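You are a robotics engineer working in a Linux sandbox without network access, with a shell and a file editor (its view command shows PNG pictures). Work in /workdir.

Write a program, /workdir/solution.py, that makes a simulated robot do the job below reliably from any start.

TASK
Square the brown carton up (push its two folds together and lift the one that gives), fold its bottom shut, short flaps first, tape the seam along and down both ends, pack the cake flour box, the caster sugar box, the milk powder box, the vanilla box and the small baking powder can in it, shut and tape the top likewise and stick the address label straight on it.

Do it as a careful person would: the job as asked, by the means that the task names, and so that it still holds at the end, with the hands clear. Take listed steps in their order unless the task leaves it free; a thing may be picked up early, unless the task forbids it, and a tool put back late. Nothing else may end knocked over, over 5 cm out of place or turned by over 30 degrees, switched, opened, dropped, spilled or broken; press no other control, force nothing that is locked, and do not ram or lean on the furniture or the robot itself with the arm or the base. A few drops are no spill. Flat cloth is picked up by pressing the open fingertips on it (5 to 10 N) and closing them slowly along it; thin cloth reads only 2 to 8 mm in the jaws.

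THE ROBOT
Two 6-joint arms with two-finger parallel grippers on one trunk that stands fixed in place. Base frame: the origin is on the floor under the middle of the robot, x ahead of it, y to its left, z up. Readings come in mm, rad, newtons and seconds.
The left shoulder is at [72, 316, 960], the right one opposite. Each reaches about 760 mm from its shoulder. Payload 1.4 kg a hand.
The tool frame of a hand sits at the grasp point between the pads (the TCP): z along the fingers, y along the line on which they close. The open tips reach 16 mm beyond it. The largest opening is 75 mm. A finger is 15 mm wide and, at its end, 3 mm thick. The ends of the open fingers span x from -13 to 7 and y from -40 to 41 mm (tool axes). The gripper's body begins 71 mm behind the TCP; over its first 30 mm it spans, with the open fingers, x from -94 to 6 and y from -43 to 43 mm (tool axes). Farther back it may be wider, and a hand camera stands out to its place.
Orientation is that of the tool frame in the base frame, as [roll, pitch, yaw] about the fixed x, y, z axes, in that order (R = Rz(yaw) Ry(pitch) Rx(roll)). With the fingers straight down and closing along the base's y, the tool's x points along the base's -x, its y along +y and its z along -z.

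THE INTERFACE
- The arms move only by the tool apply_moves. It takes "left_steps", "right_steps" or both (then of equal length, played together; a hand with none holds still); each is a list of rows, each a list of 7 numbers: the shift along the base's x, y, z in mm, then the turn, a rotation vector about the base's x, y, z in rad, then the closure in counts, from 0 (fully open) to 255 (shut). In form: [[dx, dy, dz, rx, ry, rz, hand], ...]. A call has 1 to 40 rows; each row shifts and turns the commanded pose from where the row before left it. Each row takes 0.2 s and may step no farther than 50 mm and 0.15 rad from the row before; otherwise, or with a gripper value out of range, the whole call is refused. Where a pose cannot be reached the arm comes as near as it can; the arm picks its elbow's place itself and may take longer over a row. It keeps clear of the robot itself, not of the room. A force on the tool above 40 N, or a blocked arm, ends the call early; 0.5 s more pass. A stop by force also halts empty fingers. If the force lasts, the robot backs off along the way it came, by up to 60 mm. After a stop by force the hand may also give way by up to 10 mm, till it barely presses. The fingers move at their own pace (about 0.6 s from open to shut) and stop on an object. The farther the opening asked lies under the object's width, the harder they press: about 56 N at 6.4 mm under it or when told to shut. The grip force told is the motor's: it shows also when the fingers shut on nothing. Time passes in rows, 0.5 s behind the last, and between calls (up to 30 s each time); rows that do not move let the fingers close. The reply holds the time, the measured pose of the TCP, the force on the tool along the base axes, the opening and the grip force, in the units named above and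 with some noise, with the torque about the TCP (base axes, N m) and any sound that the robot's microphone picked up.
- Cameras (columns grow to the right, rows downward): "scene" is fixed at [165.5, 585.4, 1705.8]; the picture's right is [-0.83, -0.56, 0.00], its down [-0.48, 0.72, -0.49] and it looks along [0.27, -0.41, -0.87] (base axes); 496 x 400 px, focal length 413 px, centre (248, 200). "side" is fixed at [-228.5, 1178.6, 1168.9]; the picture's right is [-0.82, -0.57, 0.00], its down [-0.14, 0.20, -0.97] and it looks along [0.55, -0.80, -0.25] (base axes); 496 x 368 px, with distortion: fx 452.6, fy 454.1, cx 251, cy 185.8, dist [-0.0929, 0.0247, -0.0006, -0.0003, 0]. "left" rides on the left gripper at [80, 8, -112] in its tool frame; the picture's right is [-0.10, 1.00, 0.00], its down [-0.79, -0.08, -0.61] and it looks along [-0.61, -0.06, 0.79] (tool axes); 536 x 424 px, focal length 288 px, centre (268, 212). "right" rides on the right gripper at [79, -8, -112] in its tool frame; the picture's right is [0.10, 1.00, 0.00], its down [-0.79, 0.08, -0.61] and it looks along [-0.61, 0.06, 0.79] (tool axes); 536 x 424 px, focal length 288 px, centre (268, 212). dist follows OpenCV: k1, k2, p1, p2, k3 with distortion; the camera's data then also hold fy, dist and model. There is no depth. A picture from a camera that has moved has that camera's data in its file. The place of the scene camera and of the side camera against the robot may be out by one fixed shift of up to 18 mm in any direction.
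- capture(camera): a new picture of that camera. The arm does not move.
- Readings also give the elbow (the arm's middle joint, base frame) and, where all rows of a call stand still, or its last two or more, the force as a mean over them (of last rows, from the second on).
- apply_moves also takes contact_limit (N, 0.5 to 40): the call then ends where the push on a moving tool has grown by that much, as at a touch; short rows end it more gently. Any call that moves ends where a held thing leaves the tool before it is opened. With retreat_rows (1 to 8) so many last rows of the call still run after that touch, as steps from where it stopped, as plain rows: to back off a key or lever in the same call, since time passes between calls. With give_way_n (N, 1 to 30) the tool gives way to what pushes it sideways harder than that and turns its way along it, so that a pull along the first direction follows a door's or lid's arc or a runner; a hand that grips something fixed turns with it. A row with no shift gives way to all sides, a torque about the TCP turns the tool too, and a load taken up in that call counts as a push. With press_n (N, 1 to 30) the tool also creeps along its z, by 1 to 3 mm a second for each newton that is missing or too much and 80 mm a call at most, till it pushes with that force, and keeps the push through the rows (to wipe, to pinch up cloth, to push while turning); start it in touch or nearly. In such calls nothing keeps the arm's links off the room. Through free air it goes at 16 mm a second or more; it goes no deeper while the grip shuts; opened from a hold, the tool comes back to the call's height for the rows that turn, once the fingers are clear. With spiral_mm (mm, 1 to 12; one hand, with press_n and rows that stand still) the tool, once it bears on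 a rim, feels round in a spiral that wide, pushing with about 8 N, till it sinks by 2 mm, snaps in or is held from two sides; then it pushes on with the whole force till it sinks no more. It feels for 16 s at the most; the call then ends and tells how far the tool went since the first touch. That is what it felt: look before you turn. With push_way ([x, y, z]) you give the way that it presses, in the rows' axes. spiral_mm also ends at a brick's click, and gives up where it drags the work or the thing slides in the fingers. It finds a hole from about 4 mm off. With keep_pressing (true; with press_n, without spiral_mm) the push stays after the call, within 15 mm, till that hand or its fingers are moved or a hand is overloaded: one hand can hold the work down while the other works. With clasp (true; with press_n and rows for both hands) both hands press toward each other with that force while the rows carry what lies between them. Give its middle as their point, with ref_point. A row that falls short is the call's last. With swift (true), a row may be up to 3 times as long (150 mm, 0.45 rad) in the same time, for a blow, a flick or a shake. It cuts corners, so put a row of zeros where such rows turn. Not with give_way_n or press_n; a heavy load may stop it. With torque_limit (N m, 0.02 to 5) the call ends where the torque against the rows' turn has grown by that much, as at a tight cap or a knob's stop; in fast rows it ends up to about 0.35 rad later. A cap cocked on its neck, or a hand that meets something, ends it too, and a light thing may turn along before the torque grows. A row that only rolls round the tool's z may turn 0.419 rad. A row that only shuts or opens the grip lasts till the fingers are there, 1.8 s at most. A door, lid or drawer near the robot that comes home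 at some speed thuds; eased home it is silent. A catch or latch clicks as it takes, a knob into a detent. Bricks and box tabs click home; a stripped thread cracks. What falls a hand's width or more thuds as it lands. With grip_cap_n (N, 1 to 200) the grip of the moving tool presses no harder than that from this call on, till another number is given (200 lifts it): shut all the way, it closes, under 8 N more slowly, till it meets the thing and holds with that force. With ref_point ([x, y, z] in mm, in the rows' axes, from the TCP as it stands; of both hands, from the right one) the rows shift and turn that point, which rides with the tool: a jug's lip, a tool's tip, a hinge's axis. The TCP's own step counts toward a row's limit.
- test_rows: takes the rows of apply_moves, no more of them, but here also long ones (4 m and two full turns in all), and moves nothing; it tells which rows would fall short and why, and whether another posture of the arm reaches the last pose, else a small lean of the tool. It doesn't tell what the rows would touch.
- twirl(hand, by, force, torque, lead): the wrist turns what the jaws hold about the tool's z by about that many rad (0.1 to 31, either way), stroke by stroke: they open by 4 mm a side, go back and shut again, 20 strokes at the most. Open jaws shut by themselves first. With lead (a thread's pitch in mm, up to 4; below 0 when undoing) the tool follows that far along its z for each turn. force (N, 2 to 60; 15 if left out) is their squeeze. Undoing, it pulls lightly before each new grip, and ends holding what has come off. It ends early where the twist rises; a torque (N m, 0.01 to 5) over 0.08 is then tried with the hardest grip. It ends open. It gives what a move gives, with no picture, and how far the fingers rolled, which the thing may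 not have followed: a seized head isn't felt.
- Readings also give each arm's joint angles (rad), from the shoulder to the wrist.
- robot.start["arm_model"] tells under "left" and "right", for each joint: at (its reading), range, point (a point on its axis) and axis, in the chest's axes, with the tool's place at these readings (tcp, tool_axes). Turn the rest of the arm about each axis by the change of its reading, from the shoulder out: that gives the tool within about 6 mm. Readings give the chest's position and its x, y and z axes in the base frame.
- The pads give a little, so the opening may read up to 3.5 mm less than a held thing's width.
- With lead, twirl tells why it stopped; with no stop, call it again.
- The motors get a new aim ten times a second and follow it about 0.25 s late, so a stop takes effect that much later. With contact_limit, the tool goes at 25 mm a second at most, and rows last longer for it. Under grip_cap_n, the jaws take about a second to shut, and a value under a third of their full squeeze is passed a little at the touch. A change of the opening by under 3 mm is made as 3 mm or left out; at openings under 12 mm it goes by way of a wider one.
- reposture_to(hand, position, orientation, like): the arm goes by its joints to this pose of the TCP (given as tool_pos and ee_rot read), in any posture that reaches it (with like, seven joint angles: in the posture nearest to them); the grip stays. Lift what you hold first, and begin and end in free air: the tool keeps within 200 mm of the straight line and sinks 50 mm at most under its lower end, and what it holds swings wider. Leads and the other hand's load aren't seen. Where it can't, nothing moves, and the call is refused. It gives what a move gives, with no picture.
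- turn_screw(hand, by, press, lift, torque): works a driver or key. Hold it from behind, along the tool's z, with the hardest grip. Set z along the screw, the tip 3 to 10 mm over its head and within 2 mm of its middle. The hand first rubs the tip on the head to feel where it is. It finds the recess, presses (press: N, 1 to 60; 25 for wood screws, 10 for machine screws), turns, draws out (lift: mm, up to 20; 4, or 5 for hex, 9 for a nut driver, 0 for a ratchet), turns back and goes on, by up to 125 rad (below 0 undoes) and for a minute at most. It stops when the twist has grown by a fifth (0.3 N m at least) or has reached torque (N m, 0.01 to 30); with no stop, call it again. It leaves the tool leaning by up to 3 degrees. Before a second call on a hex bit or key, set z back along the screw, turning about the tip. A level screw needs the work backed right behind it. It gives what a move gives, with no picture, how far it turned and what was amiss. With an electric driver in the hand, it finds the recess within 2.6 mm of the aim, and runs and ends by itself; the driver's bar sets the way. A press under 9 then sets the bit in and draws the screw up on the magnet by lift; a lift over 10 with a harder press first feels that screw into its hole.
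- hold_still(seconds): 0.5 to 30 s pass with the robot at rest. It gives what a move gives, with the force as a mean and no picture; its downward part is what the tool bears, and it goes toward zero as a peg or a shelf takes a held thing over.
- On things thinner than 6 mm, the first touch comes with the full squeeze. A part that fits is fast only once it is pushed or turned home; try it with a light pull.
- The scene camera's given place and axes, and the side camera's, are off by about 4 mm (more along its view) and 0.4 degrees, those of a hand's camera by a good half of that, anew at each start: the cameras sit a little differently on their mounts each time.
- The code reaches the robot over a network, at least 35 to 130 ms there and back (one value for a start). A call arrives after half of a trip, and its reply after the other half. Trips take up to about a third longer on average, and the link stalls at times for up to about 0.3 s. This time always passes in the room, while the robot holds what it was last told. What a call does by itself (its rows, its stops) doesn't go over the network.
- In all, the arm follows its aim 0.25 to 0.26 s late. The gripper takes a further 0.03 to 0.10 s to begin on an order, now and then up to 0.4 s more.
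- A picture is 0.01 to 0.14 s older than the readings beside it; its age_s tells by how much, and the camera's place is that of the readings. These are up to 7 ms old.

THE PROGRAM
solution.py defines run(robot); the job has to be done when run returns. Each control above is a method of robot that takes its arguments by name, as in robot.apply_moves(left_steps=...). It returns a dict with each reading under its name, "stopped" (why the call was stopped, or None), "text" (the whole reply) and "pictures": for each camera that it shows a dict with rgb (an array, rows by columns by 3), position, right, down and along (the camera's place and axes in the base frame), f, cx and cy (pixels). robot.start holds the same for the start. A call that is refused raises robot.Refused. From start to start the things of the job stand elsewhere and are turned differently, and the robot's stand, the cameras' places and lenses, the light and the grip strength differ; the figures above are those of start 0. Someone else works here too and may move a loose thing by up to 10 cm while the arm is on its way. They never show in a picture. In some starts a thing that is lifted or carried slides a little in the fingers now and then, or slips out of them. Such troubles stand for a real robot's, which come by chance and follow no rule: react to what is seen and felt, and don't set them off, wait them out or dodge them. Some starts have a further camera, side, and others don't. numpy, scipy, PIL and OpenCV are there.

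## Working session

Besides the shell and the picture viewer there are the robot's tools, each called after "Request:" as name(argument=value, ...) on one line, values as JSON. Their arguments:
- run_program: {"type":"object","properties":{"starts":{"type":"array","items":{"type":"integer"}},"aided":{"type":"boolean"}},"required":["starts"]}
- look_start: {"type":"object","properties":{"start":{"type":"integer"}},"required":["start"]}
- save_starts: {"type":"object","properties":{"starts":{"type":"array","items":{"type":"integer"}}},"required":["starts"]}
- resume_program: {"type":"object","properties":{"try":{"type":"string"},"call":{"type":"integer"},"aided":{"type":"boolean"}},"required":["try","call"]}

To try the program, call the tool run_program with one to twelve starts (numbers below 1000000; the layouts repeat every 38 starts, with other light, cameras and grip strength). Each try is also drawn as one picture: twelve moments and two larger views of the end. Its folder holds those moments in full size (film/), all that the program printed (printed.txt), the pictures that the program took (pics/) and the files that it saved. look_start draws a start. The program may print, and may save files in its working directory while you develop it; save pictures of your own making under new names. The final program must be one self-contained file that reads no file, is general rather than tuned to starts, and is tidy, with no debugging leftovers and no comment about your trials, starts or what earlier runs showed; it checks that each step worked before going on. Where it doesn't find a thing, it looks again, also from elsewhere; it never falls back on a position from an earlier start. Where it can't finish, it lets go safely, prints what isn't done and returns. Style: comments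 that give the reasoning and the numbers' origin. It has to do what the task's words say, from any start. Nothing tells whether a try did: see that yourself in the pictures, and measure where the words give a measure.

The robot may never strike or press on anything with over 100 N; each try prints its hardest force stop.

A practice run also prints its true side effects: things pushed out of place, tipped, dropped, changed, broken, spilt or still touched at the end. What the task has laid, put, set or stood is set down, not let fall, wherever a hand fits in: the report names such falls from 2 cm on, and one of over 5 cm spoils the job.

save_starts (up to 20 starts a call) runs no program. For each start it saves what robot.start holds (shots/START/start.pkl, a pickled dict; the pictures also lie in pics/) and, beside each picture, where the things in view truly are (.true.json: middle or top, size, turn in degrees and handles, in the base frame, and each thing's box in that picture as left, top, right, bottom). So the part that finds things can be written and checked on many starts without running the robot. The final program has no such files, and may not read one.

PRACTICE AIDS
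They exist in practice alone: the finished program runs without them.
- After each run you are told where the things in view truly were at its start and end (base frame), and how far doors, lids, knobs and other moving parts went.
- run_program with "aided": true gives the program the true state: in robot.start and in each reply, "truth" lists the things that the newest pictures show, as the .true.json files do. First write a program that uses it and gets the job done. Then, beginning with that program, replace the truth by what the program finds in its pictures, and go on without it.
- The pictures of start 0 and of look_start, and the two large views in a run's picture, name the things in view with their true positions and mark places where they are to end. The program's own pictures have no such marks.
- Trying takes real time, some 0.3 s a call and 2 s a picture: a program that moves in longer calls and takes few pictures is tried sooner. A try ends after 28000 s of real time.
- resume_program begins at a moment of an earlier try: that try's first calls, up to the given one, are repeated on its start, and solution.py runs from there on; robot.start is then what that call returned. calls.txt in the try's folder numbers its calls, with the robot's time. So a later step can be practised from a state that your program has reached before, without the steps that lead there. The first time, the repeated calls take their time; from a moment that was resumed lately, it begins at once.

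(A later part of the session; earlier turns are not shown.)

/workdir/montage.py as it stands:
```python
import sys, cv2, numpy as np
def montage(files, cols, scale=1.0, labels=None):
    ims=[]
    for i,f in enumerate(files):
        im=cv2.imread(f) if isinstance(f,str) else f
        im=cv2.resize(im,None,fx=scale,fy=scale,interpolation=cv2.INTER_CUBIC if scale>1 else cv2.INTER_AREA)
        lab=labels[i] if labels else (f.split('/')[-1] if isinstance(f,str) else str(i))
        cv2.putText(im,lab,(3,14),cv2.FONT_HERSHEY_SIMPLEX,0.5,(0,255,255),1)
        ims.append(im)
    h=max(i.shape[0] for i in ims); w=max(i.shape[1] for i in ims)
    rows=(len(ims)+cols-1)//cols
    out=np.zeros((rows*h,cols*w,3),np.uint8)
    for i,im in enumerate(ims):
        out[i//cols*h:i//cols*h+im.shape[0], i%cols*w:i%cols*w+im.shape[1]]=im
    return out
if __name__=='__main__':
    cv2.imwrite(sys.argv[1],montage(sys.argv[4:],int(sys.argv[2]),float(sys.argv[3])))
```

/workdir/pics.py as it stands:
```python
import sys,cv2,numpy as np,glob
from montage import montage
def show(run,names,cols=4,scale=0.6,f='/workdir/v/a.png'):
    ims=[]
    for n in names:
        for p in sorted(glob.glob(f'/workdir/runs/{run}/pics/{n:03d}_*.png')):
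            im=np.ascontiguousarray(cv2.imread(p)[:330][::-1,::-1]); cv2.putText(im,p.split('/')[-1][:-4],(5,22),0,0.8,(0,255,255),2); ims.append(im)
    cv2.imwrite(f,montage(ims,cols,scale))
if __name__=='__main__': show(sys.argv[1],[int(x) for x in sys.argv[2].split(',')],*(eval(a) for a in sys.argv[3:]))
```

View /workdir/runs/128_start339/film.png

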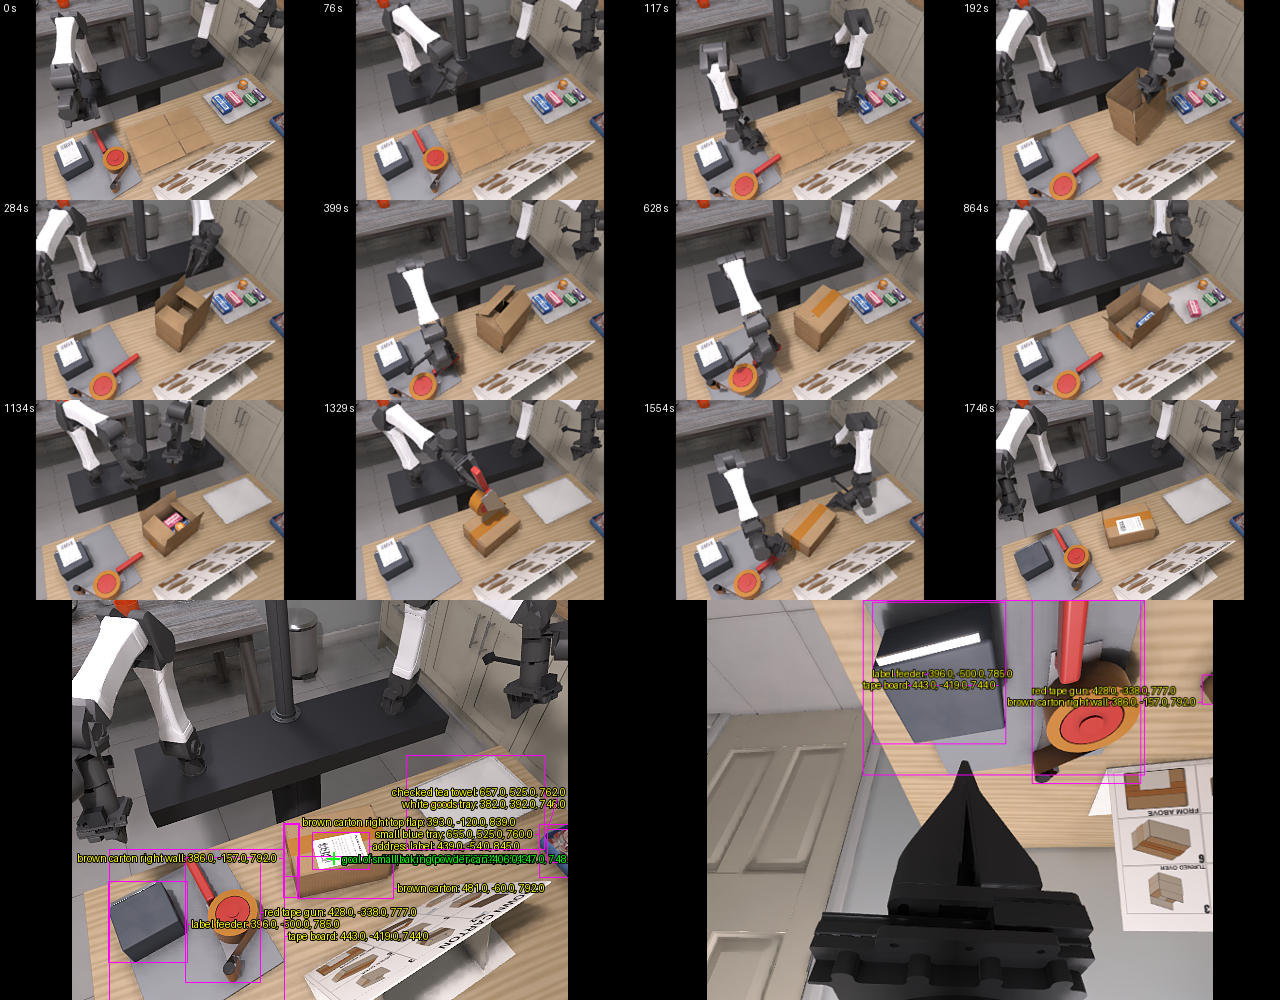

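```bash
cd /workdir && python3 pics.py 128_start339 579,580,591,604,616,617 3 0.9 && python3 - <<'E'
import glob,cv2
from montage import montage
ds=sorted(glob.glob('runs/128_start*'))
fs=[sorted(glob.glob(d+'/film/*.png'))[-1] for d in ds]
print(cv2.imread(fs[0]).shape)
cv2.imwrite('v/b.png',montage([cv2.imread(f)[110:] for f in fs],4,1.0,[d[-3:] for d in ds]))
E
```

```text
(400, 640, 3)
```

View /workdir/v/a.png

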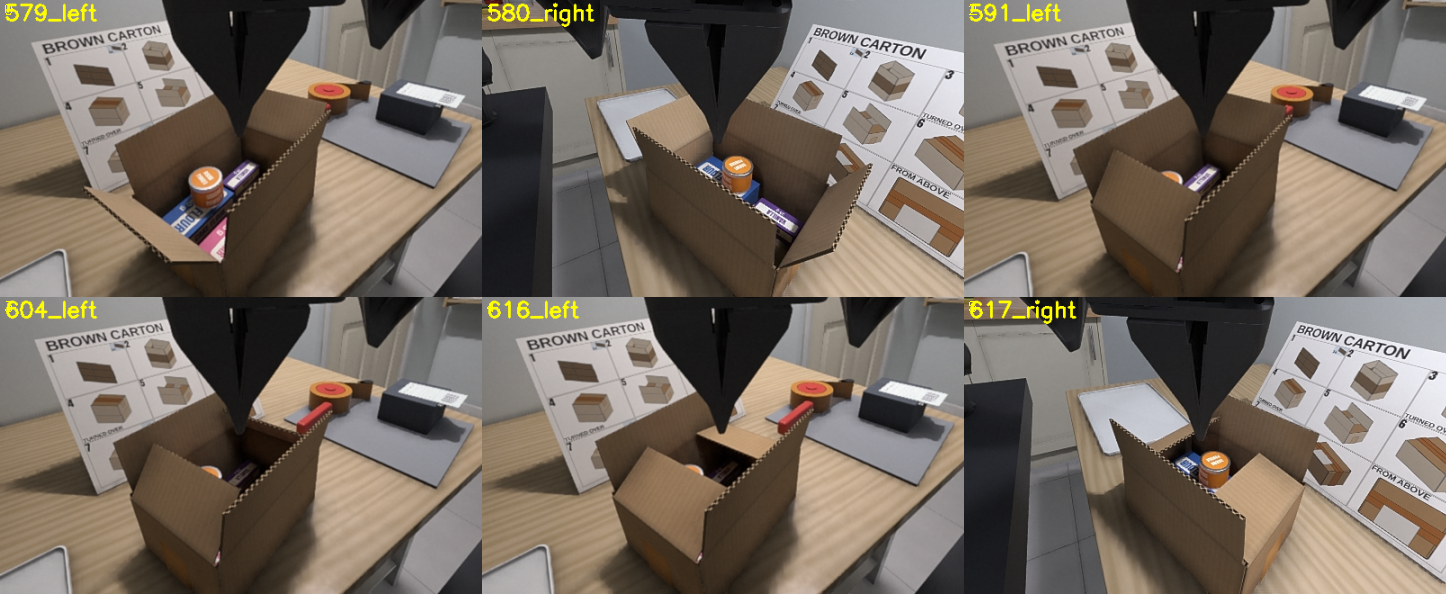

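View /workdir/v/b.png

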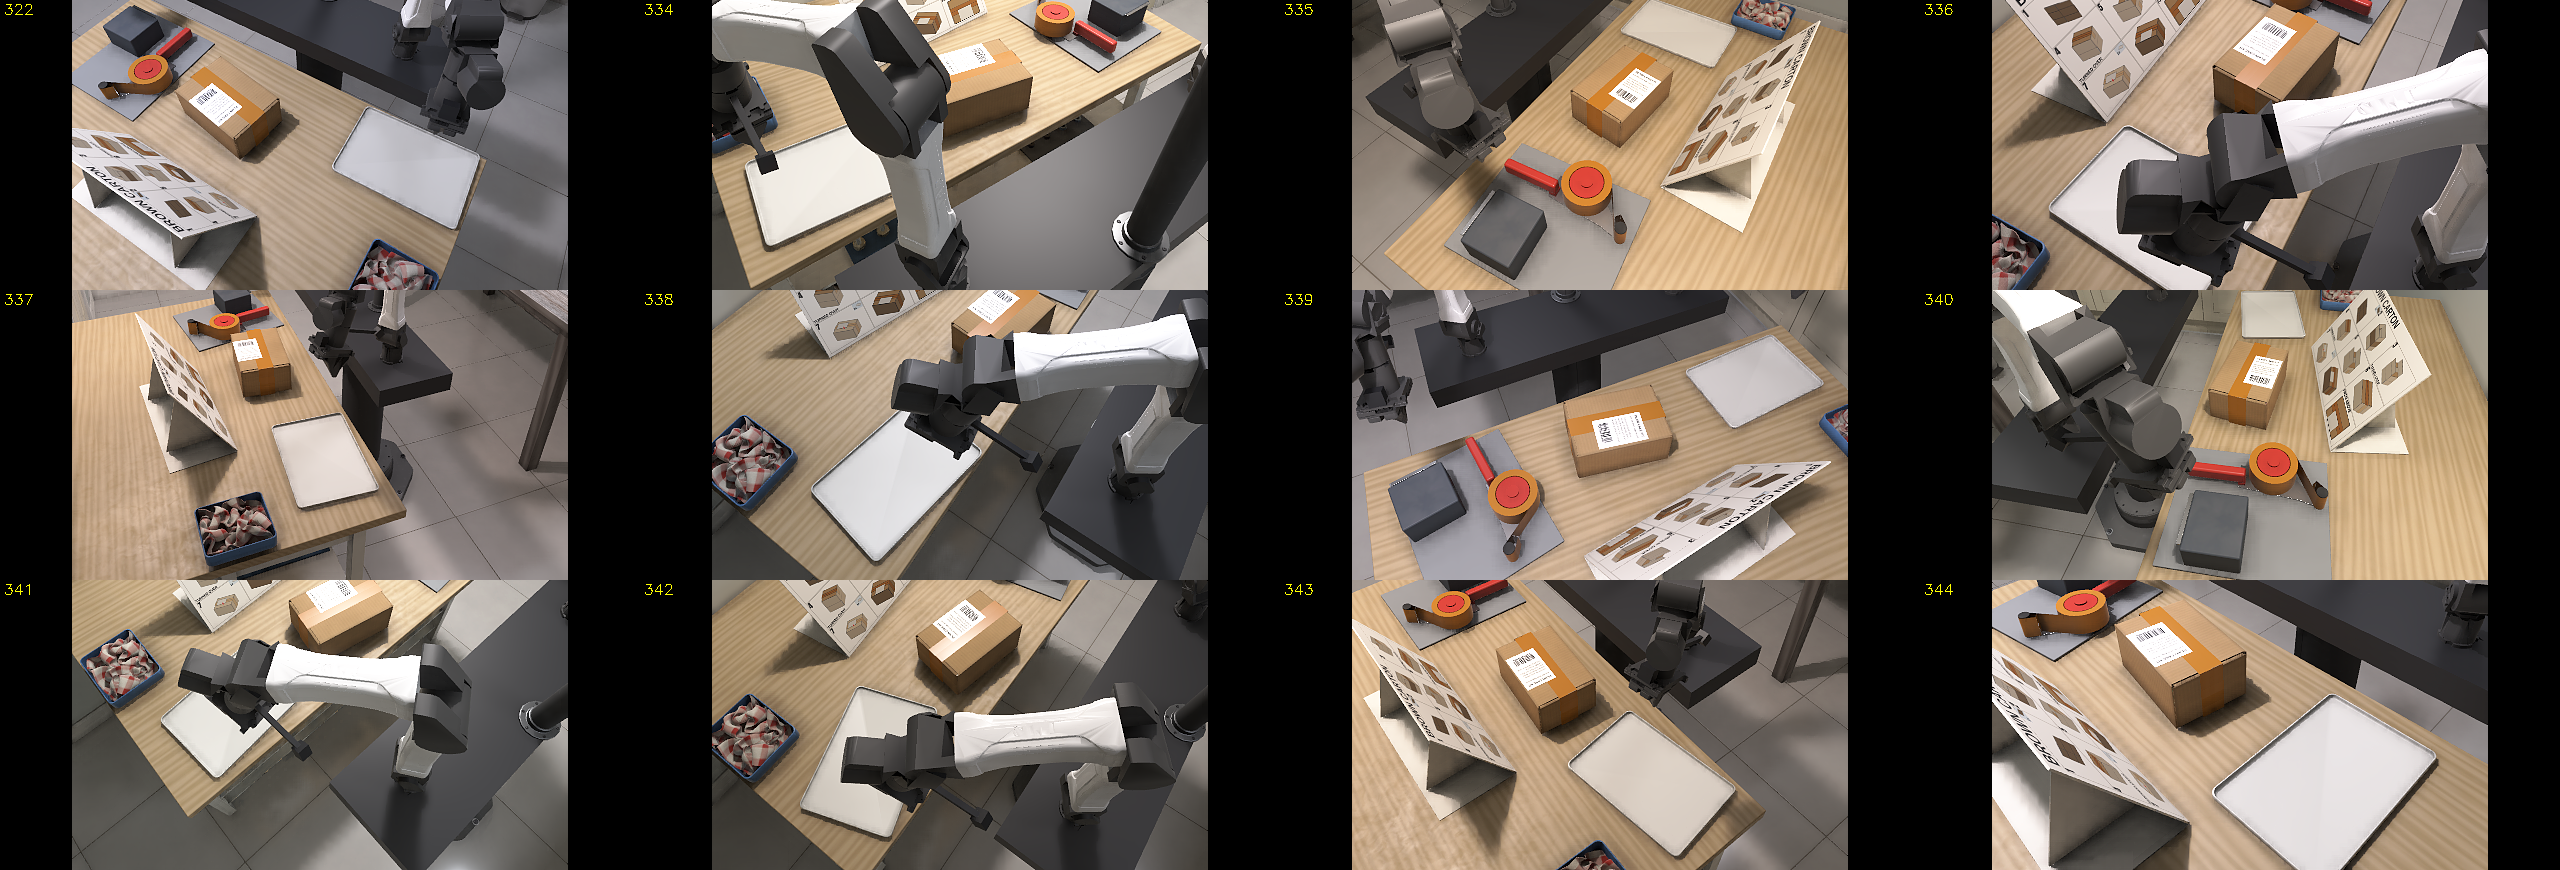

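```bash
cd /workdir && cp solution.py old/solution_128clean.py && cmp solution.py runs/128_start344/solution.py && echo same; grep -n -i -E "\btruth|open\(|imwrite|pickle|trial|earlier run|start [0-9]|debug|TODO|practice" solution.py; grep -n "print(" solution.py; sed -n 1,40p solution.py
```

```text
same
1635:                print(f"While trying to {what}: {trouble}.")
3181:            print(f"Stopped: {trouble}. Not done: {', '.join(name for name, _ in STEPS[k:])}.")
import re
from contextlib import suppress
from copy import copy
from functools import cached_property, partial
from itertools import product

import cv2
import numpy as np
from scipy.linalg import block_diag
from scipy.sparse.csgraph import dijkstra
from scipy.spatial.distance import cdist
from scipy.spatial.transform import Rotation

# ----------------------------------------------------------------------------------------------
# Geometry. Lengths in mm; a pose is (point, rotation matrix) in the base frame.
# ----------------------------------------------------------------------------------------------
X, Y, Z = np.eye(3)
LEFT, RIGHT = "left", "right"
SIDE = {LEFT: 1, RIGHT: -1}
OTHER = {LEFT: RIGHT, RIGHT: LEFT}


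class Trouble(Exception):
    """A step could not be brought about; the message says which."""


def require(good, otherwise):
    if not good:
        raise Trouble(otherwise)


def vec(*values):
    return np.array(values, float)


def unit(v):
    return np.asarray(v, float) / np.linalg.norm(v)


def sind(degrees):
```

Request:
run_program(starts=[345,346,347,348,349,350,351,352,353,354,355,356])

```text
start 345: the program ran to its end; ended at 1578 s after 804 calls; force stops 0; side effects: none; picture: runs/129_start345/film.png
truly, at the start (base frame, mm): brown carton middle [447.0, 52.0, 742.0], turned -87.0 degrees; cake flour box middle [408.0, 355.0, 764.0], turned 166.0 degrees; brown carton inside top [403.0, 50.0, 818.0], turned -87.0 degrees; caster sugar box middle [429.0, 438.0, 761.0], turned 166.0 degrees; milk powder box middle [492.0, 501.0, 759.0], turned 166.0 degrees; vanilla box middle [504.0, 568.0, 758.0], turned 166.0 degrees; small baking powder can middle [400.0, 559.0, 764.0], turned 166.0 degrees; address label middle [433.0, -430.0, 823.0], turned -87.0 degrees; label feeder middle [459.0, -429.0, 785.0], turned -87.0 degrees; tape board middle [514.0, -354.0, 744.0], turned -87.0 degrees; red tape gun middle [513.0, -278.0, 777.0], turned 3.0 degrees; brown carton right bottom flap middle [373.0, -137.0, 744.0], turned to -0.0 degrees (shut 90.0, open 0.0); brown carton back bottom flap middle [367.0, -102.0, 751.0], turned to 0.0 degrees (shut 90.0, open 0.0); white goods tray middle [435.0, 462.0, 746.0], turned 166.0 degrees; brown carton right wall middle [458.0, -133.0, 744.0], turned to 2.0 degrees (shut 90.0, open 0.0); brown carton back wall middle [456.0, -97.0, 751.0], turned to 178.0 degrees (shut 90.0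, open 0.0)
truly, at the end (base frame, mm): brown carton middle [501.0, 96.0, 792.0], turned -92.0 degrees; cake flour box middle [387.0, 52.0, 767.0], turned -93.0 degrees; brown carton inside top [424.0, 98.0, 748.0], turned -92.0 degrees; caster sugar box middle [456.0, 46.0, 765.0], turned -93.0 degrees; milk powder box middle [459.0, 139.0, 762.0], turned -94.0 degrees; vanilla box middle [385.0, 156.0, 761.0], turned -94.0 degrees; small baking powder can middle [391.0, 74.0, 807.0], turned -49.0 degrees; address label middle [467.0, 96.0, 845.0], turned -1.0 degrees; label feeder middle [459.0, -429.0, 785.0], turned -87.0 degrees; white goods tray middle [435.0, 462.0, 746.0], turned 166.0 degrees; tape board middle [514.0, -354.0, 744.0], turned -87.0 degrees; brown carton left wall middle [427.0, 210.0, 792.0], turned to 89.8 degrees (shut 90.0, open 0.0); brown carton left top flap middle [426.0, 171.0, 839.0], turned to 90.0 degrees (shut 90.0, open 0.0); red tape gun middle [505.0, -273.0, 777.0], turned 4.0 degrees; brown carton left bottom flap middle [426.0, 171.0, 745.0], turned to 89.7 degrees (shut 90.0, open 0.0); brown carton back top flap middle [385.0, 99.0, 843.0], turned to 90.2 degrees (shut 90.0, open 0.0)
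truly, parts that move: brown carton right bottom flap turns from 90 (shut) to 0 (open) degrees: -0 at the start, -0 to 146.5 on the way, 89.7 at the end; brown carton back bottom flap turns from 90 (shut) to 0 (open) degrees: 0 at the start, -9.7 to 90.3 on the way, 90 at the end; brown carton right wall turns from 90 (shut) to 0 (open) degrees: 2 at the start, 2 to 135 on the way, 89.8 at the end; brown carton back wall turns from 90 (shut) to 0 (open) degrees: 178 at the start, 45 to 178 on the way, 90.2 at the end; brown carton left bottom flap turns from 90 (shut) to 0 (open) degrees: 0 at the start, 0 to 143.7 on the way, 89.7 at the end; brown carton left wall turns from 90 (shut) to 0 (open) degrees: 2 at the start, 2 to 135 on the way, 89.8 at the end; brown carton front bottom flap turns from 90 (shut) to 0 (open) degrees: 0 at the start, -0.8 to 90.3 on the way, 90 at the end; brown carton left top flap turns from 90 (shut) to 0 (open) degrees: 0 at the start, -58.4 to 125.5 on the way, 90 at the end
While trying to fold a long flap: the carton is not where it was.

start 346: the program ran to its end; ended at 1740 s after 837 calls; force stops 0; side effects: none; picture: runs/129_start346/film.png
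truly, at the start (base frame, mm): brown carton middle [515.0, 36.0, 742.0], turned -120.0 degrees; cake flour box middle [606.0, 319.0, 764.0], turned -90.0 degrees; brown carton inside top [477.0, 58.0, 818.0], turned -120.0 degrees; caster sugar box middle [521.0, 318.0, 761.0], turned -90.0 degrees; milk powder box middle [444.0, 363.0, 759.0], turned -90.0 degrees; vanilla box middle [376.0, 357.0, 758.0], turned -90.0 degrees; small baking powder can middle [412.0, 260.0, 764.0], turned -90.0 degrees; address label middle [410.0, -506.0, 823.0], turned -90.0 degrees; brown carton back bottom flap middle [363.0, -49.0, 751.0], turned to 0.0 degrees (shut 90.0, open 0.0); brown carton right bottom flap middle [349.0, -81.0, 744.0], turned to -0.0 degrees (shut 90.0, open 0.0); brown carton back wall middle [440.0, -94.0, 751.0], turned to 178.0 degrees (shut 90.0, open 0.0); brown carton right wall middle [422.0, -124.0, 744.0], turned to 2.0 degrees (shut 90.0, open 0.0); brown carton front bottom flap middle [439.0, 81.0, 742.0], turned to 0.0 degrees (shut 90.0, open 0.0); brown carton right top flap middle [496.0, -167.0, 744.0], turned to -0.0 degrees (shut 90.0, open 0.0); brown carton left bottom flap middle [460.0, 109.0, 748.0], turned to 0.0 degrees (shut 90.0, open 0.0); brown carton back top flap middle [517.0, -138.0, 751.0], turned to 0.0 degrees (shut 90.0, open 0.0)
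truly, at the end (base frame, mm): brown carton middle [557.0, -60.0, 792.0], turned -105.0 degrees; cake flour box middle [436.0, -73.0, 768.0], turned 77.0 degrees; brown carton inside top [483.0, -39.0, 748.0], turned -105.0 degrees; caster sugar box middle [503.0, -90.0, 765.0], turned 75.0 degrees; milk powder box middle [525.0, -7.0, 762.0], turned 75.0 degrees; vanilla box middle [460.0, 25.0, 761.0], turned 74.0 degrees; small baking powder can middle [445.0, -39.0, 805.0], turned 110.0 degrees; address label middle [515.0, -52.0, 845.0], turned -15.0 degrees; label feeder middle [436.0, -506.0, 785.0], turned -90.0 degrees; tape board middle [495.0, -434.0, 744.0], turned -90.0 degrees; red tape gun middle [498.0, -359.0, 777.0], turned 0.0 degrees; white goods tray middle [497.0, 318.0, 746.0], turned -90.0 degrees; brown carton right wall middle [453.0, -148.0, 792.0], turned to 88.9 degrees (shut 90.0, open 0.0); brown carton right top flap middle [462.0, -111.0, 839.0], turned to 89.9 degrees (shut 90.0, open 0.0); checked tea towel middle [707.0, 525.0, 762.0], its own corners [[624.0, 596.0, 745.0], [624.0, 464.0, 745.0], [779.0, 456.0, 780.0], [749.0, 596.0, 746.0]], 21% lying open; small blue tray middle [705.0, 525.0, 760.0], turned -90.0 degrees
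truly, parts that move: brown carton back bottom flap turns from 90 (shut) to 0 (open) degrees: 0 at the start, -1.6 to 90.3 on the way, 90 at the end; brown carton right bottom flap turns from 90 (shut) to 0 (open) degrees: -0 at the start, -0 to 146.6 on the way, 89.7 at the end; brown carton back wall turns from 90 (shut) to 0 (open) degrees: 178 at the start, 45 to 178 on the way, 91.1 at the end; brown carton right wall turns from 90 (shut) to 0 (open) degrees: 2 at the start, 2 to 135 on the way, 88.9 at the end; brown carton front bottom flap turns from 90 (shut) to 0 (open) degrees: 0 at the start, -0.2 to 90.4 on the way, 90 at the end; brown carton right top flap turns from 90 (shut) to 0 (open) degrees: -0 at the start, -64.1 to 124.6 on the way, 89.9 at the end; brown carton left bottom flap turns from 90 (shut) to 0 (open) degrees: 0 at the start, 0 to 142.3 on the way, 89.7 at the end; brown carton back top flap turns from 90 (shut) to 0 (open) degrees: 0 at the start, -19.1 to 90.3 on the way, 90.3 at the end
While trying to pack the cake flour box: the fingers missed it.
While trying to fold a long flap: the carton is not where it was.

start 347: the program ran to its end; ended at 1684 s after 828 calls; force stops 0; side effects: none; picture: runs/129_start347/film.png
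truly, at the start (base frame, mm): brown carton middle [459.0, 129.0, 742.0], turned -97.0 degrees; cake flour box middle [605.0, 425.0, 764.0], turned -90.0 degrees; brown carton inside top [415.0, 135.0, 818.0], turned -97.0 degrees; caster sugar box middle [520.0, 425.0, 761.0], turned -90.0 degrees; milk powder box middle [443.0, 470.0, 759.0], turned -90.0 degrees; vanilla box middle [375.0, 465.0, 758.0], turned -90.0 degrees; small baking powder can middle [410.0, 367.0, 764.0], turned -90.0 degrees; address label middle [391.0, -378.0, 823.0], turned -90.0 degrees; brown carton back bottom flap middle [352.0, -8.0, 751.0], turned to 0.0 degrees (shut 90.0, open 0.0); brown carton right bottom flap middle [352.0, -44.0, 744.0], turned to -0.0 degrees (shut 90.0, open 0.0); brown carton front bottom flap middle [371.0, 141.0, 742.0], turned to 0.0 degrees (shut 90.0, open 0.0); brown carton back wall middle [440.0, -19.0, 751.0], turned to 178.0 degrees (shut 90.0, open 0.0); brown carton right wall middle [436.0, -54.0, 744.0], turned to 2.0 degrees (shut 90.0, open 0.0); brown carton left bottom flap middle [379.0, 175.0, 748.0], turned to 0.0 degrees (shut 90.0, open 0.0); brown carton left wall middle [464.0, 164.0, 748.0], turned to 2.0 degrees (shut 90.0, open 0.0); brown carton back top flap middle [528.0, -31.0, 751.0], turned to 0.0 degrees (shut 90.0, open 0.0)
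truly, at the end (base frame, mm): brown carton middle [503.0, 42.0, 792.0], turned -94.0 degrees; cake flour box middle [391.0, 0.0, 767.0], turned 85.0 degrees; brown carton inside top [426.0, 48.0, 748.0], turned -94.0 degrees; caster sugar box middle [459.0, -5.0, 765.0], turned 83.0 degrees; milk powder box middle [464.0, 90.0, 762.0], turned -96.0 degrees; vanilla box middle [389.0, 107.0, 762.0], turned -95.0 degrees; small baking powder can middle [390.0, 32.0, 807.0], turned 90.0 degrees; address label middle [463.0, 47.0, 845.0], turned -4.0 degrees; label feeder middle [417.0, -377.0, 785.0], turned -90.0 degrees; white goods tray middle [495.0, 425.0, 746.0], turned -90.0 degrees; tape board middle [476.0, -305.0, 744.0], turned -90.0 degrees; red tape gun middle [475.0, -226.0, 777.0], turned 1.0 degrees; brown carton left wall middle [434.0, 159.0, 792.0], turned to 89.8 degrees (shut 90.0, open 0.0); brown carton left top flap middle [431.0, 121.0, 839.0], turned to 89.9 degrees (shut 90.0, open 0.0); brown carton left bottom flap middle [431.0, 121.0, 745.0], turned to 89.7 degrees (shut 90.0, open 0.0); brown carton back top flap middle [388.0, 50.0, 843.0], turned to 90.3 degrees (shut 90.0, open 0.0)
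truly, parts that move: brown carton back bottom flap turns from 90 (shut) to 0 (open) degrees: 0 at the start, -17.4 to 90.3 on the way, 90 at the end; brown carton right bottom flap turns from 90 (shut) to 0 (open) degrees: -0 at the start, -0 to 150.1 on the way, 89.7 at the end; brown carton front bottom flap turns from 90 (shut) to 0 (open) degrees: 0 at the start, 0 to 90.3 on the way, 90 at the end; brown carton back wall turns from 90 (shut) to 0 (open) degrees: 178 at the start, 45 to 178 on the way, 90.2 at the end; brown carton right wall turns from 90 (shut) to 0 (open) degrees: 2 at the start, 2 to 135 on the way, 89.8 at the end; brown carton left bottom flap turns from 90 (shut) to 0 (open) degrees: 0 at the start, 0 to 144.3 on the way, 89.7 at the end; brown carton left wall turns from 90 (shut) to 0 (open) degrees: 2 at the start, 2 to 135 on the way, 89.8 at the end; brown carton back top flap turns from 90 (shut) to 0 (open) degrees: 0 at the start, -18.9 to 90.3 on the way, 90.3 at the end
While trying to stand the carton up: a move fell short.
While trying to fold a long flap: the carton is not where it was.
While trying to pack the vanilla box: stopped in row 8 (left hand): the held thing left the tool; the commanded pose is now the measured one.

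start 348: the program ran to its end; ended at 1789 s after 888 calls; force stops 0; side effects: none; picture: runs/129_start348/film.png
truly, at the start (base frame, mm): brown carton middle [398.0, 39.0, 742.0], turned -88.0 degrees; cake flour box middle [344.0, 297.0, 764.0], turned 90.0 degrees; brown carton inside top [354.0, 37.0, 818.0], turned -88.0 degrees; caster sugar box middle [429.0, 297.0, 761.0], turned 90.0 degrees; milk powder box middle [506.0, 252.0, 759.0], turned 90.0 degrees; vanilla box middle [574.0, 257.0, 758.0], turned 90.0 degrees; small baking powder can middle [539.0, 355.0, 764.0], turned 90.0 degrees; address label middle [384.0, -468.0, 823.0], turned -90.0 degrees; brown carton back bottom flap middle [316.0, -115.0, 751.0], turned to 0.0 degrees (shut 90.0, open 0.0); brown carton front bottom flap middle [309.0, 35.0, 742.0], turned to 0.0 degrees (shut 90.0, open 0.0); brown carton right bottom flap middle [321.0, -150.0, 744.0], turned to -0.0 degrees (shut 90.0, open 0.0); white goods tray middle [454.0, 297.0, 746.0], turned 90.0 degrees; brown carton left bottom flap middle [312.0, 70.0, 748.0], turned to 0.0 degrees (shut 90.0, open 0.0); brown carton back wall middle [405.0, -111.0, 751.0], turned to 178.0 degrees (shut 90.0, open 0.0); brown carton right wall middle [406.0, -146.0, 744.0], turned to 2.0 degrees (shut 90.0, open 0.0); brown carton left wall middle [397.0, 74.0, 748.0], turned to 2.0 degrees (shut 90.0, open 0.0)
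truly, at the end (base frame, mm): brown carton middle [476.0, -21.0, 792.0], turned -101.0 degrees; cake flour box middle [361.0, -44.0, 768.0], turned -102.0 degrees; brown carton inside top [401.0, -6.0, 748.0], turned -101.0 degrees; caster sugar box middle [427.0, -65.0, 765.0], turned -103.0 degrees; milk powder box middle [441.0, 25.0, 762.0], turned -102.0 degrees; vanilla box middle [372.0, 59.0, 761.0], turned -103.0 degrees; small baking powder can middle [368.0, -10.0, 805.0], turned -86.0 degrees; address label middle [435.0, -12.0, 845.0], turned -10.0 degrees; label feeder middle [410.0, -468.0, 785.0], turned -90.0 degrees; tape board middle [469.0, -397.0, 744.0], turned -90.0 degrees; red tape gun middle [469.0, -320.0, 777.0], turned -1.0 degrees; white goods tray middle [454.0, 297.0, 746.0], turned 90.0 degrees; checked tea towel middle [657.0, 525.0, 762.0], its own corners [[574.0, 596.0, 745.0], [574.0, 464.0, 745.0], [729.0, 456.0, 780.0], [699.0, 596.0, 746.0]], 21% lying open; small blue tray middle [655.0, 525.0, 760.0], turned -90.0 degrees; brown carton right wall middle [379.0, -116.0, 792.0], turned to 89.8 degrees (shut 90.0, open 0.0); brown carton left wall middle [421.0, 103.0, 792.0], turned to 89.8 degrees (shut 90.0, open 0.0)
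truly, parts that move: brown carton back bottom flap turns from 90 (shut) to 0 (open) degrees: 0 at the start, -10.2 to 90.3 on the way, 90 at the end; brown carton front bottom flap turns from 90 (shut) to 0 (open) degrees: 0 at the start, -0.9 to 90.3 on the way, 90 at the end; brown carton right bottom flap turns from 90 (shut) to 0 (open) degrees: -0 at the start, -0 to 146.9 on the way, 89.7 at the end; brown carton left bottom flap turns from 90 (shut) to 0 (open) degrees: 0 at the start, 0 to 145.2 on the way, 89.7 at the end; brown carton back wall turns from 90 (shut) to 0 (open) degrees: 178 at the start, 45 to 178 on the way, 90.2 at the end; brown carton right wall turns from 90 (shut) to 0 (open) degrees: 2 at the start, 2 to 135 on the way, 89.8 at the end; brown carton left wall turns from 90 (shut) to 0 (open) degrees: 2 at the start, 2 to 135 on the way, 89.8 at the end; brown carton back top flap turns from 90 (shut) to 0 (open) degrees: 0 at the start, -18.5 to 90.3 on the way, 90.3 at the end
While trying to turn the carton over: the carton did not tip over.
While trying to turn the carton over: the carton is not where it was.
While trying to pack the vanilla box: the vanilla box is not where it was.
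While trying to pack the baking powder can: the baking powder can is not where it was.
While trying to lay the label on: the address label is not where it was.

start 349: the program ran to its end; ended at 1729 s after 833 calls; force stops 0; side effects: none; picture: runs/129_start349/film.png
truly, at the start (base frame, mm): brown carton middle [445.0, 136.0, 742.0], turned -93.0 degrees; cake flour box middle [555.0, 425.0, 764.0], turned -90.0 degrees; brown carton inside top [401.0, 139.0, 818.0], turned -93.0 degrees; caster sugar box middle [470.0, 425.0, 761.0], turned -90.0 degrees; milk powder box middle [393.0, 470.0, 759.0], turned -90.0 degrees; vanilla box middle [325.0, 465.0, 758.0], turned -90.0 degrees; small baking powder can middle [360.0, 367.0, 764.0], turned -90.0 degrees; address label middle [344.0, -357.0, 823.0], turned -91.0 degrees; brown carton back bottom flap middle [349.0, -9.0, 751.0], turned to 0.0 degrees (shut 90.0, open 0.0); brown carton right bottom flap middle [351.0, -44.0, 744.0], turned to -0.0 degrees (shut 90.0, open 0.0); brown carton front bottom flap middle [357.0, 141.0, 742.0], turned to 0.0 degrees (shut 90.0, open 0.0); brown carton back wall middle [437.0, -13.0, 751.0], turned to 178.0 degrees (shut 90.0, open 0.0); white goods tray middle [445.0, 425.0, 746.0], turned -90.0 degrees; brown carton left bottom flap middle [362.0, 176.0, 748.0], turned to 0.0 degrees (shut 90.0, open 0.0); brown carton left wall middle [447.0, 171.0, 748.0], turned to 2.0 degrees (shut 90.0, open 0.0); brown carton back top flap middle [526.0, -18.0, 751.0], turned to 0.0 degrees (shut 90.0, open 0.0)
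truly, at the end (base frame, mm): brown carton middle [524.0, 46.0, 792.0], turned -103.0 degrees; cake flour box middle [402.0, 33.0, 767.0], turned 77.0 degrees; brown carton inside top [449.0, 63.0, 748.0], turned -103.0 degrees; caster sugar box middle [467.0, 6.0, 765.0], turned 76.0 degrees; milk powder box middle [492.0, 95.0, 762.0], turned -104.0 degrees; vanilla box middle [423.0, 124.0, 761.0], turned -103.0 degrees; small baking powder can middle [412.0, 59.0, 805.0], turned 86.0 degrees; address label middle [488.0, 54.0, 845.0], turned -12.0 degrees; label feeder middle [370.0, -358.0, 785.0], turned -91.0 degrees; white goods tray middle [445.0, 425.0, 746.0], turned -90.0 degrees; tape board middle [431.0, -287.0, 744.0], turned -91.0 degrees; red tape gun middle [439.0, -214.0, 777.0], turned -2.0 degrees; brown carton left wall middle [473.0, 171.0, 792.0], turned to 89.1 degrees (shut 90.0, open 0.0); brown carton left top flap middle [465.0, 134.0, 839.0], turned to 90.0 degrees (shut 90.0, open 0.0); checked tea towel middle [657.0, 624.0, 762.0], its own corners [[574.0, 696.0, 745.0], [574.0, 563.0, 745.0], [730.0, 556.0, 780.0], [700.0, 696.0, 746.0]], 21% lying open; small blue tray middle [655.0, 625.0, 760.0], turned -90.0 degrees
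truly, parts that move: brown carton back bottom flap turns from 90 (shut) to 0 (open) degrees: 0 at the start, -8.5 to 90.3 on the way, 90 at the end; brown carton right bottom flap turns from 90 (shut) to 0 (open) degrees: -0 at the start, -0 to 147.5 on the way, 89.7 at the end; brown carton front bottom flap turns from 90 (shut) to 0 (open) degrees: 0 at the start, -1.3 to 90.3 on the way, 90 at the end; brown carton back wall turns from 90 (shut) to 0 (open) degrees: 178 at the start, 45 to 178 on the way, 90.9 at the end; brown carton left bottom flap turns from 90 (shut) to 0 (open) degrees: 0 at the start, 0 to 140.9 on the way, 89.7 at the end; brown carton left wall turns from 90 (shut) to 0 (open) degrees: 2 at the start, 2 to 135 on the way, 89.1 at the end; brown carton back top flap turns from 90 (shut) to 0 (open) degrees: 0 at the start, -18.3 to 90.3 on the way, 90.3 at the end; brown carton left top flap turns from 90 (shut) to 0 (open) degrees: 0 at the start, -58.9 to 127.7 on the way, 90 at the end
While trying to fold a long flap: the carton is not where it was.
While trying to pack the cake flour box: the cake flour box is not where it was.

start 350: the program ran to its end; ended at 1625 s after 805 calls; force stops 0; side effects: none; picture: runs/129_start350/film.png
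truly, at the start (base frame, mm): brown carton middle [513.0, 86.0, 742.0], turned -100.0 degrees; cake flour box middle [590.0, 369.0, 764.0], turned -89.0 degrees; brown carton inside top [469.0, 94.0, 818.0], turned -100.0 degrees; caster sugar box middle [505.0, 368.0, 761.0], turned -89.0 degrees; milk powder box middle [427.0, 412.0, 759.0], turned -89.0 degrees; vanilla box middle [359.0, 406.0, 758.0], turned -89.0 degrees; small baking powder can middle [396.0, 308.0, 764.0], turned -89.0 degrees; address label middle [406.0, -424.0, 823.0], turned -96.0 degrees; brown carton back bottom flap middle [401.0, -47.0, 751.0], turned to 0.0 degrees (shut 90.0, open 0.0); brown carton right bottom flap middle [399.0, -82.0, 744.0], turned to -0.0 degrees (shut 90.0, open 0.0); brown carton back wall middle [488.0, -62.0, 751.0], turned to 178.0 degrees (shut 90.0, open 0.0); brown carton right wall middle [482.0, -96.0, 744.0], turned to 2.0 degrees (shut 90.0, open 0.0); brown carton front bottom flap middle [425.0, 101.0, 742.0], turned to 0.0 degrees (shut 90.0, open 0.0); brown carton left bottom flap middle [435.0, 135.0, 748.0], turned to 0.0 degrees (shut 90.0, open 0.0); brown carton left wall middle [519.0, 121.0, 748.0], turned to 2.0 degrees (shut 90.0, open 0.0); brown carton back top flap middle [576.0, -76.0, 751.0], turned to 0.0 degrees (shut 90.0, open 0.0)
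truly, at the end (base frame, mm): brown carton middle [544.0, 15.0, 792.0], turned -98.0 degrees; cake flour box middle [425.0, -17.0, 767.0], turned -97.0 degrees; brown carton inside top [468.0, 25.0, 748.0], turned -98.0 degrees; caster sugar box middle [495.0, -27.0, 765.0], turned 83.0 degrees; milk powder box middle [507.0, 62.0, 762.0], turned 83.0 degrees; vanilla box middle [437.0, 87.0, 761.0], turned -97.0 degrees; small baking powder can middle [429.0, 10.0, 807.0], turned 112.0 degrees; address label middle [507.0, 18.0, 845.0], turned -7.0 degrees; label feeder middle [432.0, -427.0, 785.0], turned -96.0 degrees; white goods tray middle [480.0, 367.0, 746.0], turned -89.0 degrees; tape board middle [498.0, -362.0, 744.0], turned -96.0 degrees; red tape gun middle [511.0, -283.0, 777.0], turned -7.0 degrees; brown carton left wall middle [483.0, 136.0, 792.0], turned to 89.4 degrees (shut 90.0, open 0.0); brown carton left top flap middle [479.0, 98.0, 839.0], turned to 89.9 degrees (shut 90.0, open 0.0); brown carton right wall middle [452.0, -86.0, 792.0], turned to 89.4 degrees (shut 90.0, open 0.0)
truly, parts that move: brown carton back bottom flap turns from 90 (shut) to 0 (open) degrees: 0 at the start, -9.2 to 90.3 on the way, 90 at the end; brown carton right bottom flap turns from 90 (shut) to 0 (open) degrees: -0 at the start, -0 to 143.7 on the way, 89.7 at the end; brown carton back wall turns from 90 (shut) to 0 (open) degrees: 178 at the start, 45 to 178 on the way, 90.6 at the end; brown carton right wall turns from 90 (shut) to 0 (open) degrees: 2 at the start, 2 to 135 on the way, 89.4 at the end; brown carton front bottom flap turns from 90 (shut) to 0 (open) degrees: 0 at the start, -1.4 to 90.3 on the way, 90 at the end; brown carton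 left bottom flap turns from 90 (shut) to 0 (open) degrees: 0 at the start, 0 to 140.7 on the way, 89.7 at the end; brown carton left wall turns from 90 (shut) to 0 (open) degrees: 2 at the start, 2 to 135 on the way, 89.4 at the end; brown carton back top flap turns from 90 (shut) to 0 (open) degrees: 0 at the start, -20 to 90.3 on the way, 90.2 at the end
While trying to fold a long flap: the carton is not where it was.

start 351: the program ran to its end; ended at 1570 s after 773 calls; force stops 0; side effects: none; picture: runs/129_start351/film.png
truly, at the start (base frame, mm): brown carton middle [491.0, 126.0, 742.0], turned -115.0 degrees; cake flour box middle [444.0, 370.0, 764.0], turned 179.0 degrees; brown carton inside top [451.0, 145.0, 818.0], turned -115.0 degrees; caster sugar box middle [445.0, 455.0, 761.0], turned 179.0 degrees; milk powder box middle [491.0, 531.0, 759.0], turned 179.0 degrees; vanilla box middle [487.0, 599.0, 758.0], turned 179.0 degrees; small baking powder can middle [389.0, 566.0, 764.0], turned 179.0 degrees; address label middle [453.0, -401.0, 823.0], turned -79.0 degrees; label feeder middle [478.0, -396.0, 785.0], turned -79.0 degrees; tape board middle [522.0, -314.0, 744.0], turned -79.0 degrees; red tape gun middle [512.0, -239.0, 777.0], turned 11.0 degrees; brown carton right top flap middle [489.0, -78.0, 744.0], turned to -0.0 degrees (shut 90.0, open 0.0); brown carton right wall middle [412.0, -42.0, 744.0], turned to 2.0 degrees (shut 90.0, open 0.0); brown carton right bottom flap middle [336.0, -5.0, 744.0], turned to -0.0 degrees (shut 90.0, open 0.0); white goods tray middle [446.0, 480.0, 746.0], turned 179.0 degrees; brown carton back wall middle [427.0, -10.0, 751.0], turned to 178.0 degrees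 (shut 90.0, open 0.0)
truly, at the end (base frame, mm): brown carton middle [520.0, 19.0, 792.0], turned -100.0 degrees; cake flour box middle [401.0, -7.0, 767.0], turned -99.0 degrees; brown carton inside top [445.0, 33.0, 748.0], turned -100.0 degrees; caster sugar box middle [471.0, -17.0, 765.0], turned -103.0 degrees; milk powder box middle [486.0, 68.0, 762.0], turned -102.0 degrees; vanilla box middle [416.0, 98.0, 761.0], turned -102.0 degrees; small baking powder can middle [408.0, 18.0, 807.0], turned -45.0 degrees; address label middle [486.0, 25.0, 845.0], turned -10.0 degrees; label feeder middle [478.0, -396.0, 785.0], turned -79.0 degrees; white goods tray middle [446.0, 480.0, 746.0], turned 179.0 degrees; tape board middle [523.0, -314.0, 744.0], turned -79.0 degrees; red tape gun middle [509.0, -236.0, 777.0], turned 12.0 degrees; brown carton left wall middle [465.0, 143.0, 792.0], turned to 89.5 degrees (shut 90.0, open 0.0); brown carton left top flap middle [458.0, 105.0, 839.0], turned to 90.0 degrees (shut 90.0, open 0.0)
truly, parts that move: brown carton right top flap turns from 90 (shut) to 0 (open) degrees: -0 at the start, -61.7 to 98.5 on the way, 90 at the end; brown carton right wall turns from 90 (shut) to 0 (open) degrees: 2 at the start, 2 to 135 on the way, 89.5 at the end; brown carton right bottom flap turns from 90 (shut) to 0 (open) degrees: -0 at the start, -0 to 148.1 on the way, 89.7 at the end; brown carton back wall turns from 90 (shut) to 0 (open) degrees: 178 at the start, 45 to 178 on the way, 90.5 at the end; brown carton left bottom flap turns from 90 (shut) to 0 (open) degrees: 0 at the start, 0 to 140.4 on the way, 89.7 at the end; brown carton front bottom flap turns from 90 (shut) to 0 (open) degrees: 0 at the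 start, -1.2 to 90.3 on the way, 90 at the end; brown carton left wall turns from 90 (shut) to 0 (open) degrees: 2 at the start, 2 to 135 on the way, 89.5 at the end; brown carton back bottom flap turns from 90 (shut) to 0 (open) degrees: 0 at the start, -9.8 to 90.3 on the way, 90 at the end

start 352: the program ran to its end; ended at 1735 s after 872 calls; force stops 0; side effects: none; picture: runs/129_start352/film.png
truly, at the start (base frame, mm): brown carton middle [501.0, 2.0, 742.0], turned -90.0 degrees; cake flour box middle [638.0, 292.0, 764.0], turned -91.0 degrees; brown carton inside top [456.0, 1.0, 818.0], turned -90.0 degrees; caster sugar box middle [553.0, 293.0, 761.0], turned -91.0 degrees; milk powder box middle [477.0, 339.0, 759.0], turned -91.0 degrees; vanilla box middle [409.0, 335.0, 758.0], turned -91.0 degrees; small baking powder can middle [443.0, 236.0, 764.0], turned -91.0 degrees; address label middle [482.0, -497.0, 823.0], turned -86.0 degrees; brown carton back bottom flap middle [413.0, -149.0, 751.0], turned to 0.0 degrees (shut 90.0, open 0.0); brown carton front bottom flap middle [412.0, 1.0, 742.0], turned to 0.0 degrees (shut 90.0, open 0.0); brown carton left bottom flap middle [415.0, 36.0, 748.0], turned to 0.0 degrees (shut 90.0, open 0.0); brown carton right bottom flap middle [417.0, -184.0, 744.0], turned to -0.0 degrees (shut 90.0, open 0.0); brown carton back wall middle [502.0, -148.0, 751.0], turned to 178.0 degrees (shut 90.0, open 0.0); brown carton left wall middle [500.0, 37.0, 748.0], turned to 2.0 degrees (shut 90.0, open 0.0); brown carton right wall middle [502.0, -183.0, 744.0], turned to 2.0 degrees (shut 90.0, open 0.0); brown carton back top flap middle [590.0, -147.0, 751.0], turned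 to 0.0 degrees (shut 90.0, open 0.0)
truly, at the end (base frame, mm): brown carton middle [565.0, -47.0, 792.0], turned -107.0 degrees; cake flour box middle [446.0, -60.0, 768.0], turned 73.0 degrees; brown carton inside top [491.0, -25.0, 748.0], turned -107.0 degrees; caster sugar box middle [510.0, -81.0, 765.0], turned 71.0 degrees; milk powder box middle [536.0, 8.0, 762.0], turned 72.0 degrees; vanilla box middle [469.0, 40.0, 761.0], turned 72.0 degrees; small baking powder can middle [442.0, -23.0, 805.0], turned 113.0 degrees; address label middle [523.0, -38.0, 845.0], turned -16.0 degrees; label feeder middle [508.0, -495.0, 785.0], turned -86.0 degrees; tape board middle [562.0, -419.0, 744.0], turned -86.0 degrees; white goods tray middle [528.0, 293.0, 746.0], turned -91.0 degrees; red tape gun middle [556.0, -345.0, 777.0], turned 3.0 degrees; brown carton right wall middle [459.0, -133.0, 792.0], turned to 89.4 degrees (shut 90.0, open 0.0); brown carton right top flap middle [470.0, -96.0, 839.0], turned to 90.0 degrees (shut 90.0, open 0.0)
truly, parts that move: brown carton back bottom flap turns from 90 (shut) to 0 (open) degrees: 0 at the start, -3.4 to 90.4 on the way, 90 at the end; brown carton front bottom flap turns from 90 (shut) to 0 (open) degrees: 0 at the start, -0.8 to 90.3 on the way, 90 at the end; brown carton left bottom flap turns from 90 (shut) to 0 (open) degrees: 0 at the start, 0 to 141.5 on the way, 89.7 at the end; brown carton right bottom flap turns from 90 (shut) to 0 (open) degrees: -0 at the start, -0 to 150.4 on the way, 89.7 at the end; brown carton back wall turns from 90 (shut) to 0 (open) degrees: 178 at the start, 45 to 178 on the way, 90.6 at the end; brown carton left wall turns from 90 (shut) to 0 (open) degrees: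 2 at the start, 2 to 135 on the way, 89.4 at the end; brown carton right wall turns from 90 (shut) to 0 (open) degrees: 2 at the start, 2 to 135 on the way, 89.4 at the end; brown carton back top flap turns from 90 (shut) to 0 (open) degrees: 0 at the start, -17.4 to 90.3 on the way, 90.3 at the end
While trying to fold a long flap: the carton is not where it was.

start 353: the program ran to its end; ended at 1668 s after 841 calls; force stops 0; side effects: none; picture: runs/129_start353/film.png
truly, at the start (base frame, mm): brown carton middle [413.0, 136.0, 742.0], turned -73.0 degrees; cake flour box middle [539.0, 420.0, 764.0], turned -89.0 degrees; brown carton inside top [371.0, 123.0, 818.0], turned -73.0 degrees; caster sugar box middle [454.0, 418.0, 761.0], turned -89.0 degrees; milk powder box middle [376.0, 461.0, 759.0], turned -89.0 degrees; vanilla box middle [308.0, 454.0, 758.0], turned -89.0 degrees; small baking powder can middle [346.0, 357.0, 764.0], turned -89.0 degrees; address label middle [355.0, -388.0, 823.0], turned -91.0 degrees; brown carton back bottom flap middle [372.0, -33.0, 751.0], turned to 0.0 degrees (shut 90.0, open 0.0); brown carton front bottom flap middle [328.0, 111.0, 742.0], turned to 0.0 degrees (shut 90.0, open 0.0); brown carton right bottom flap middle [386.0, -65.0, 744.0], turned to -0.0 degrees (shut 90.0, open 0.0); brown carton left bottom flap middle [322.0, 145.0, 748.0], turned to 0.0 degrees (shut 90.0, open 0.0); brown carton back wall middle [457.0, -7.0, 751.0], turned to 178.0 degrees (shut 90.0, open 0.0); brown carton left wall middle [403.0, 170.0, 748.0], turned to 2.0 degrees (shut 90.0, open 0.0); brown carton back top flap middle [542.0, 19.0, 751.0], turned to 0.0 degrees (shut 90.0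, open 0.0); brown carton front top flap middle [498.0, 162.0, 742.0], turned to 0.0 degrees (shut 90.0, open 0.0)
truly, at the end (base frame, mm): brown carton middle [515.0, 70.0, 792.0], turned -93.0 degrees; cake flour box middle [404.0, 32.0, 768.0], turned 85.0 degrees; brown carton inside top [438.0, 74.0, 748.0], turned -93.0 degrees; caster sugar box middle [470.0, 21.0, 765.0], turned 85.0 degrees; milk powder box middle [472.0, 113.0, 762.0], turned -95.0 degrees; vanilla box middle [398.0, 135.0, 761.0], turned -96.0 degrees; small baking powder can middle [402.0, 64.0, 805.0], turned 96.0 degrees; address label middle [480.0, 70.0, 845.0], turned -4.0 degrees; label feeder middle [381.0, -388.0, 785.0], turned -91.0 degrees; white goods tray middle [429.0, 417.0, 746.0], turned -89.0 degrees; tape board middle [441.0, -317.0, 744.0], turned -91.0 degrees; red tape gun middle [443.0, -241.0, 777.0], turned -1.0 degrees; brown carton left wall middle [444.0, 186.0, 792.0], turned to 89.7 degrees (shut 90.0, open 0.0); brown carton left top flap middle [442.0, 147.0, 839.0], turned to 90.0 degrees (shut 90.0, open 0.0); brown carton left bottom flap middle [442.0, 147.0, 745.0], turned to 89.7 degrees (shut 90.0, open 0.0); brown carton back top flap middle [399.0, 76.0, 843.0], turned to 90.2 degrees (shut 90.0, open 0.0)
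truly, parts that move: brown carton back bottom flap turns from 90 (shut) to 0 (open) degrees: 0 at the start, -17.3 to 90.3 on the way, 90 at the end; brown carton front bottom flap turns from 90 (shut) to 0 (open) degrees: 0 at the start, -0.2 to 90.3 on the way, 90 at the end; brown carton right bottom flap turns from 90 (shut) to 0 (open) degrees: -0 at the start, -0 to 148 on the way, 89.7 at the end; brown carton left bottom flap turns from 90 (shut) to 0 (open) degrees: 0 at the start, 0 to 142.9 on the way, 89.7 at the end; brown carton back wall turns from 90 (shut) to 0 (open) degrees: 178 at the start, 45 to 178 on the way, 90.3 at the end; brown carton left wall turns from 90 (shut) to 0 (open) degrees: 2 at the start, 2 to 135 on the way, 89.7 at the end; brown carton back top flap turns from 90 (shut) to 0 (open) degrees: 0 at the start, -19.3 to 90.3 on the way, 90.2 at the end; brown carton front top flap turns from 90 (shut) to 0 (open) degrees: 0 at the start, -22.4 to 90.3 on the way, 90.3 at the end
While trying to fold a long flap: the carton is not where it was.
While trying to fold a long flap: the carton is not where it was.
While trying to lay the label on: the right arm cannot reach [479.  42. 937.].
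While trying to press the label down: the carton is not where it was.

start 354: the program ran to its end; ended at 1725 s after 844 calls; force stops 0; side effects: none; picture: runs/129_start354/film.png
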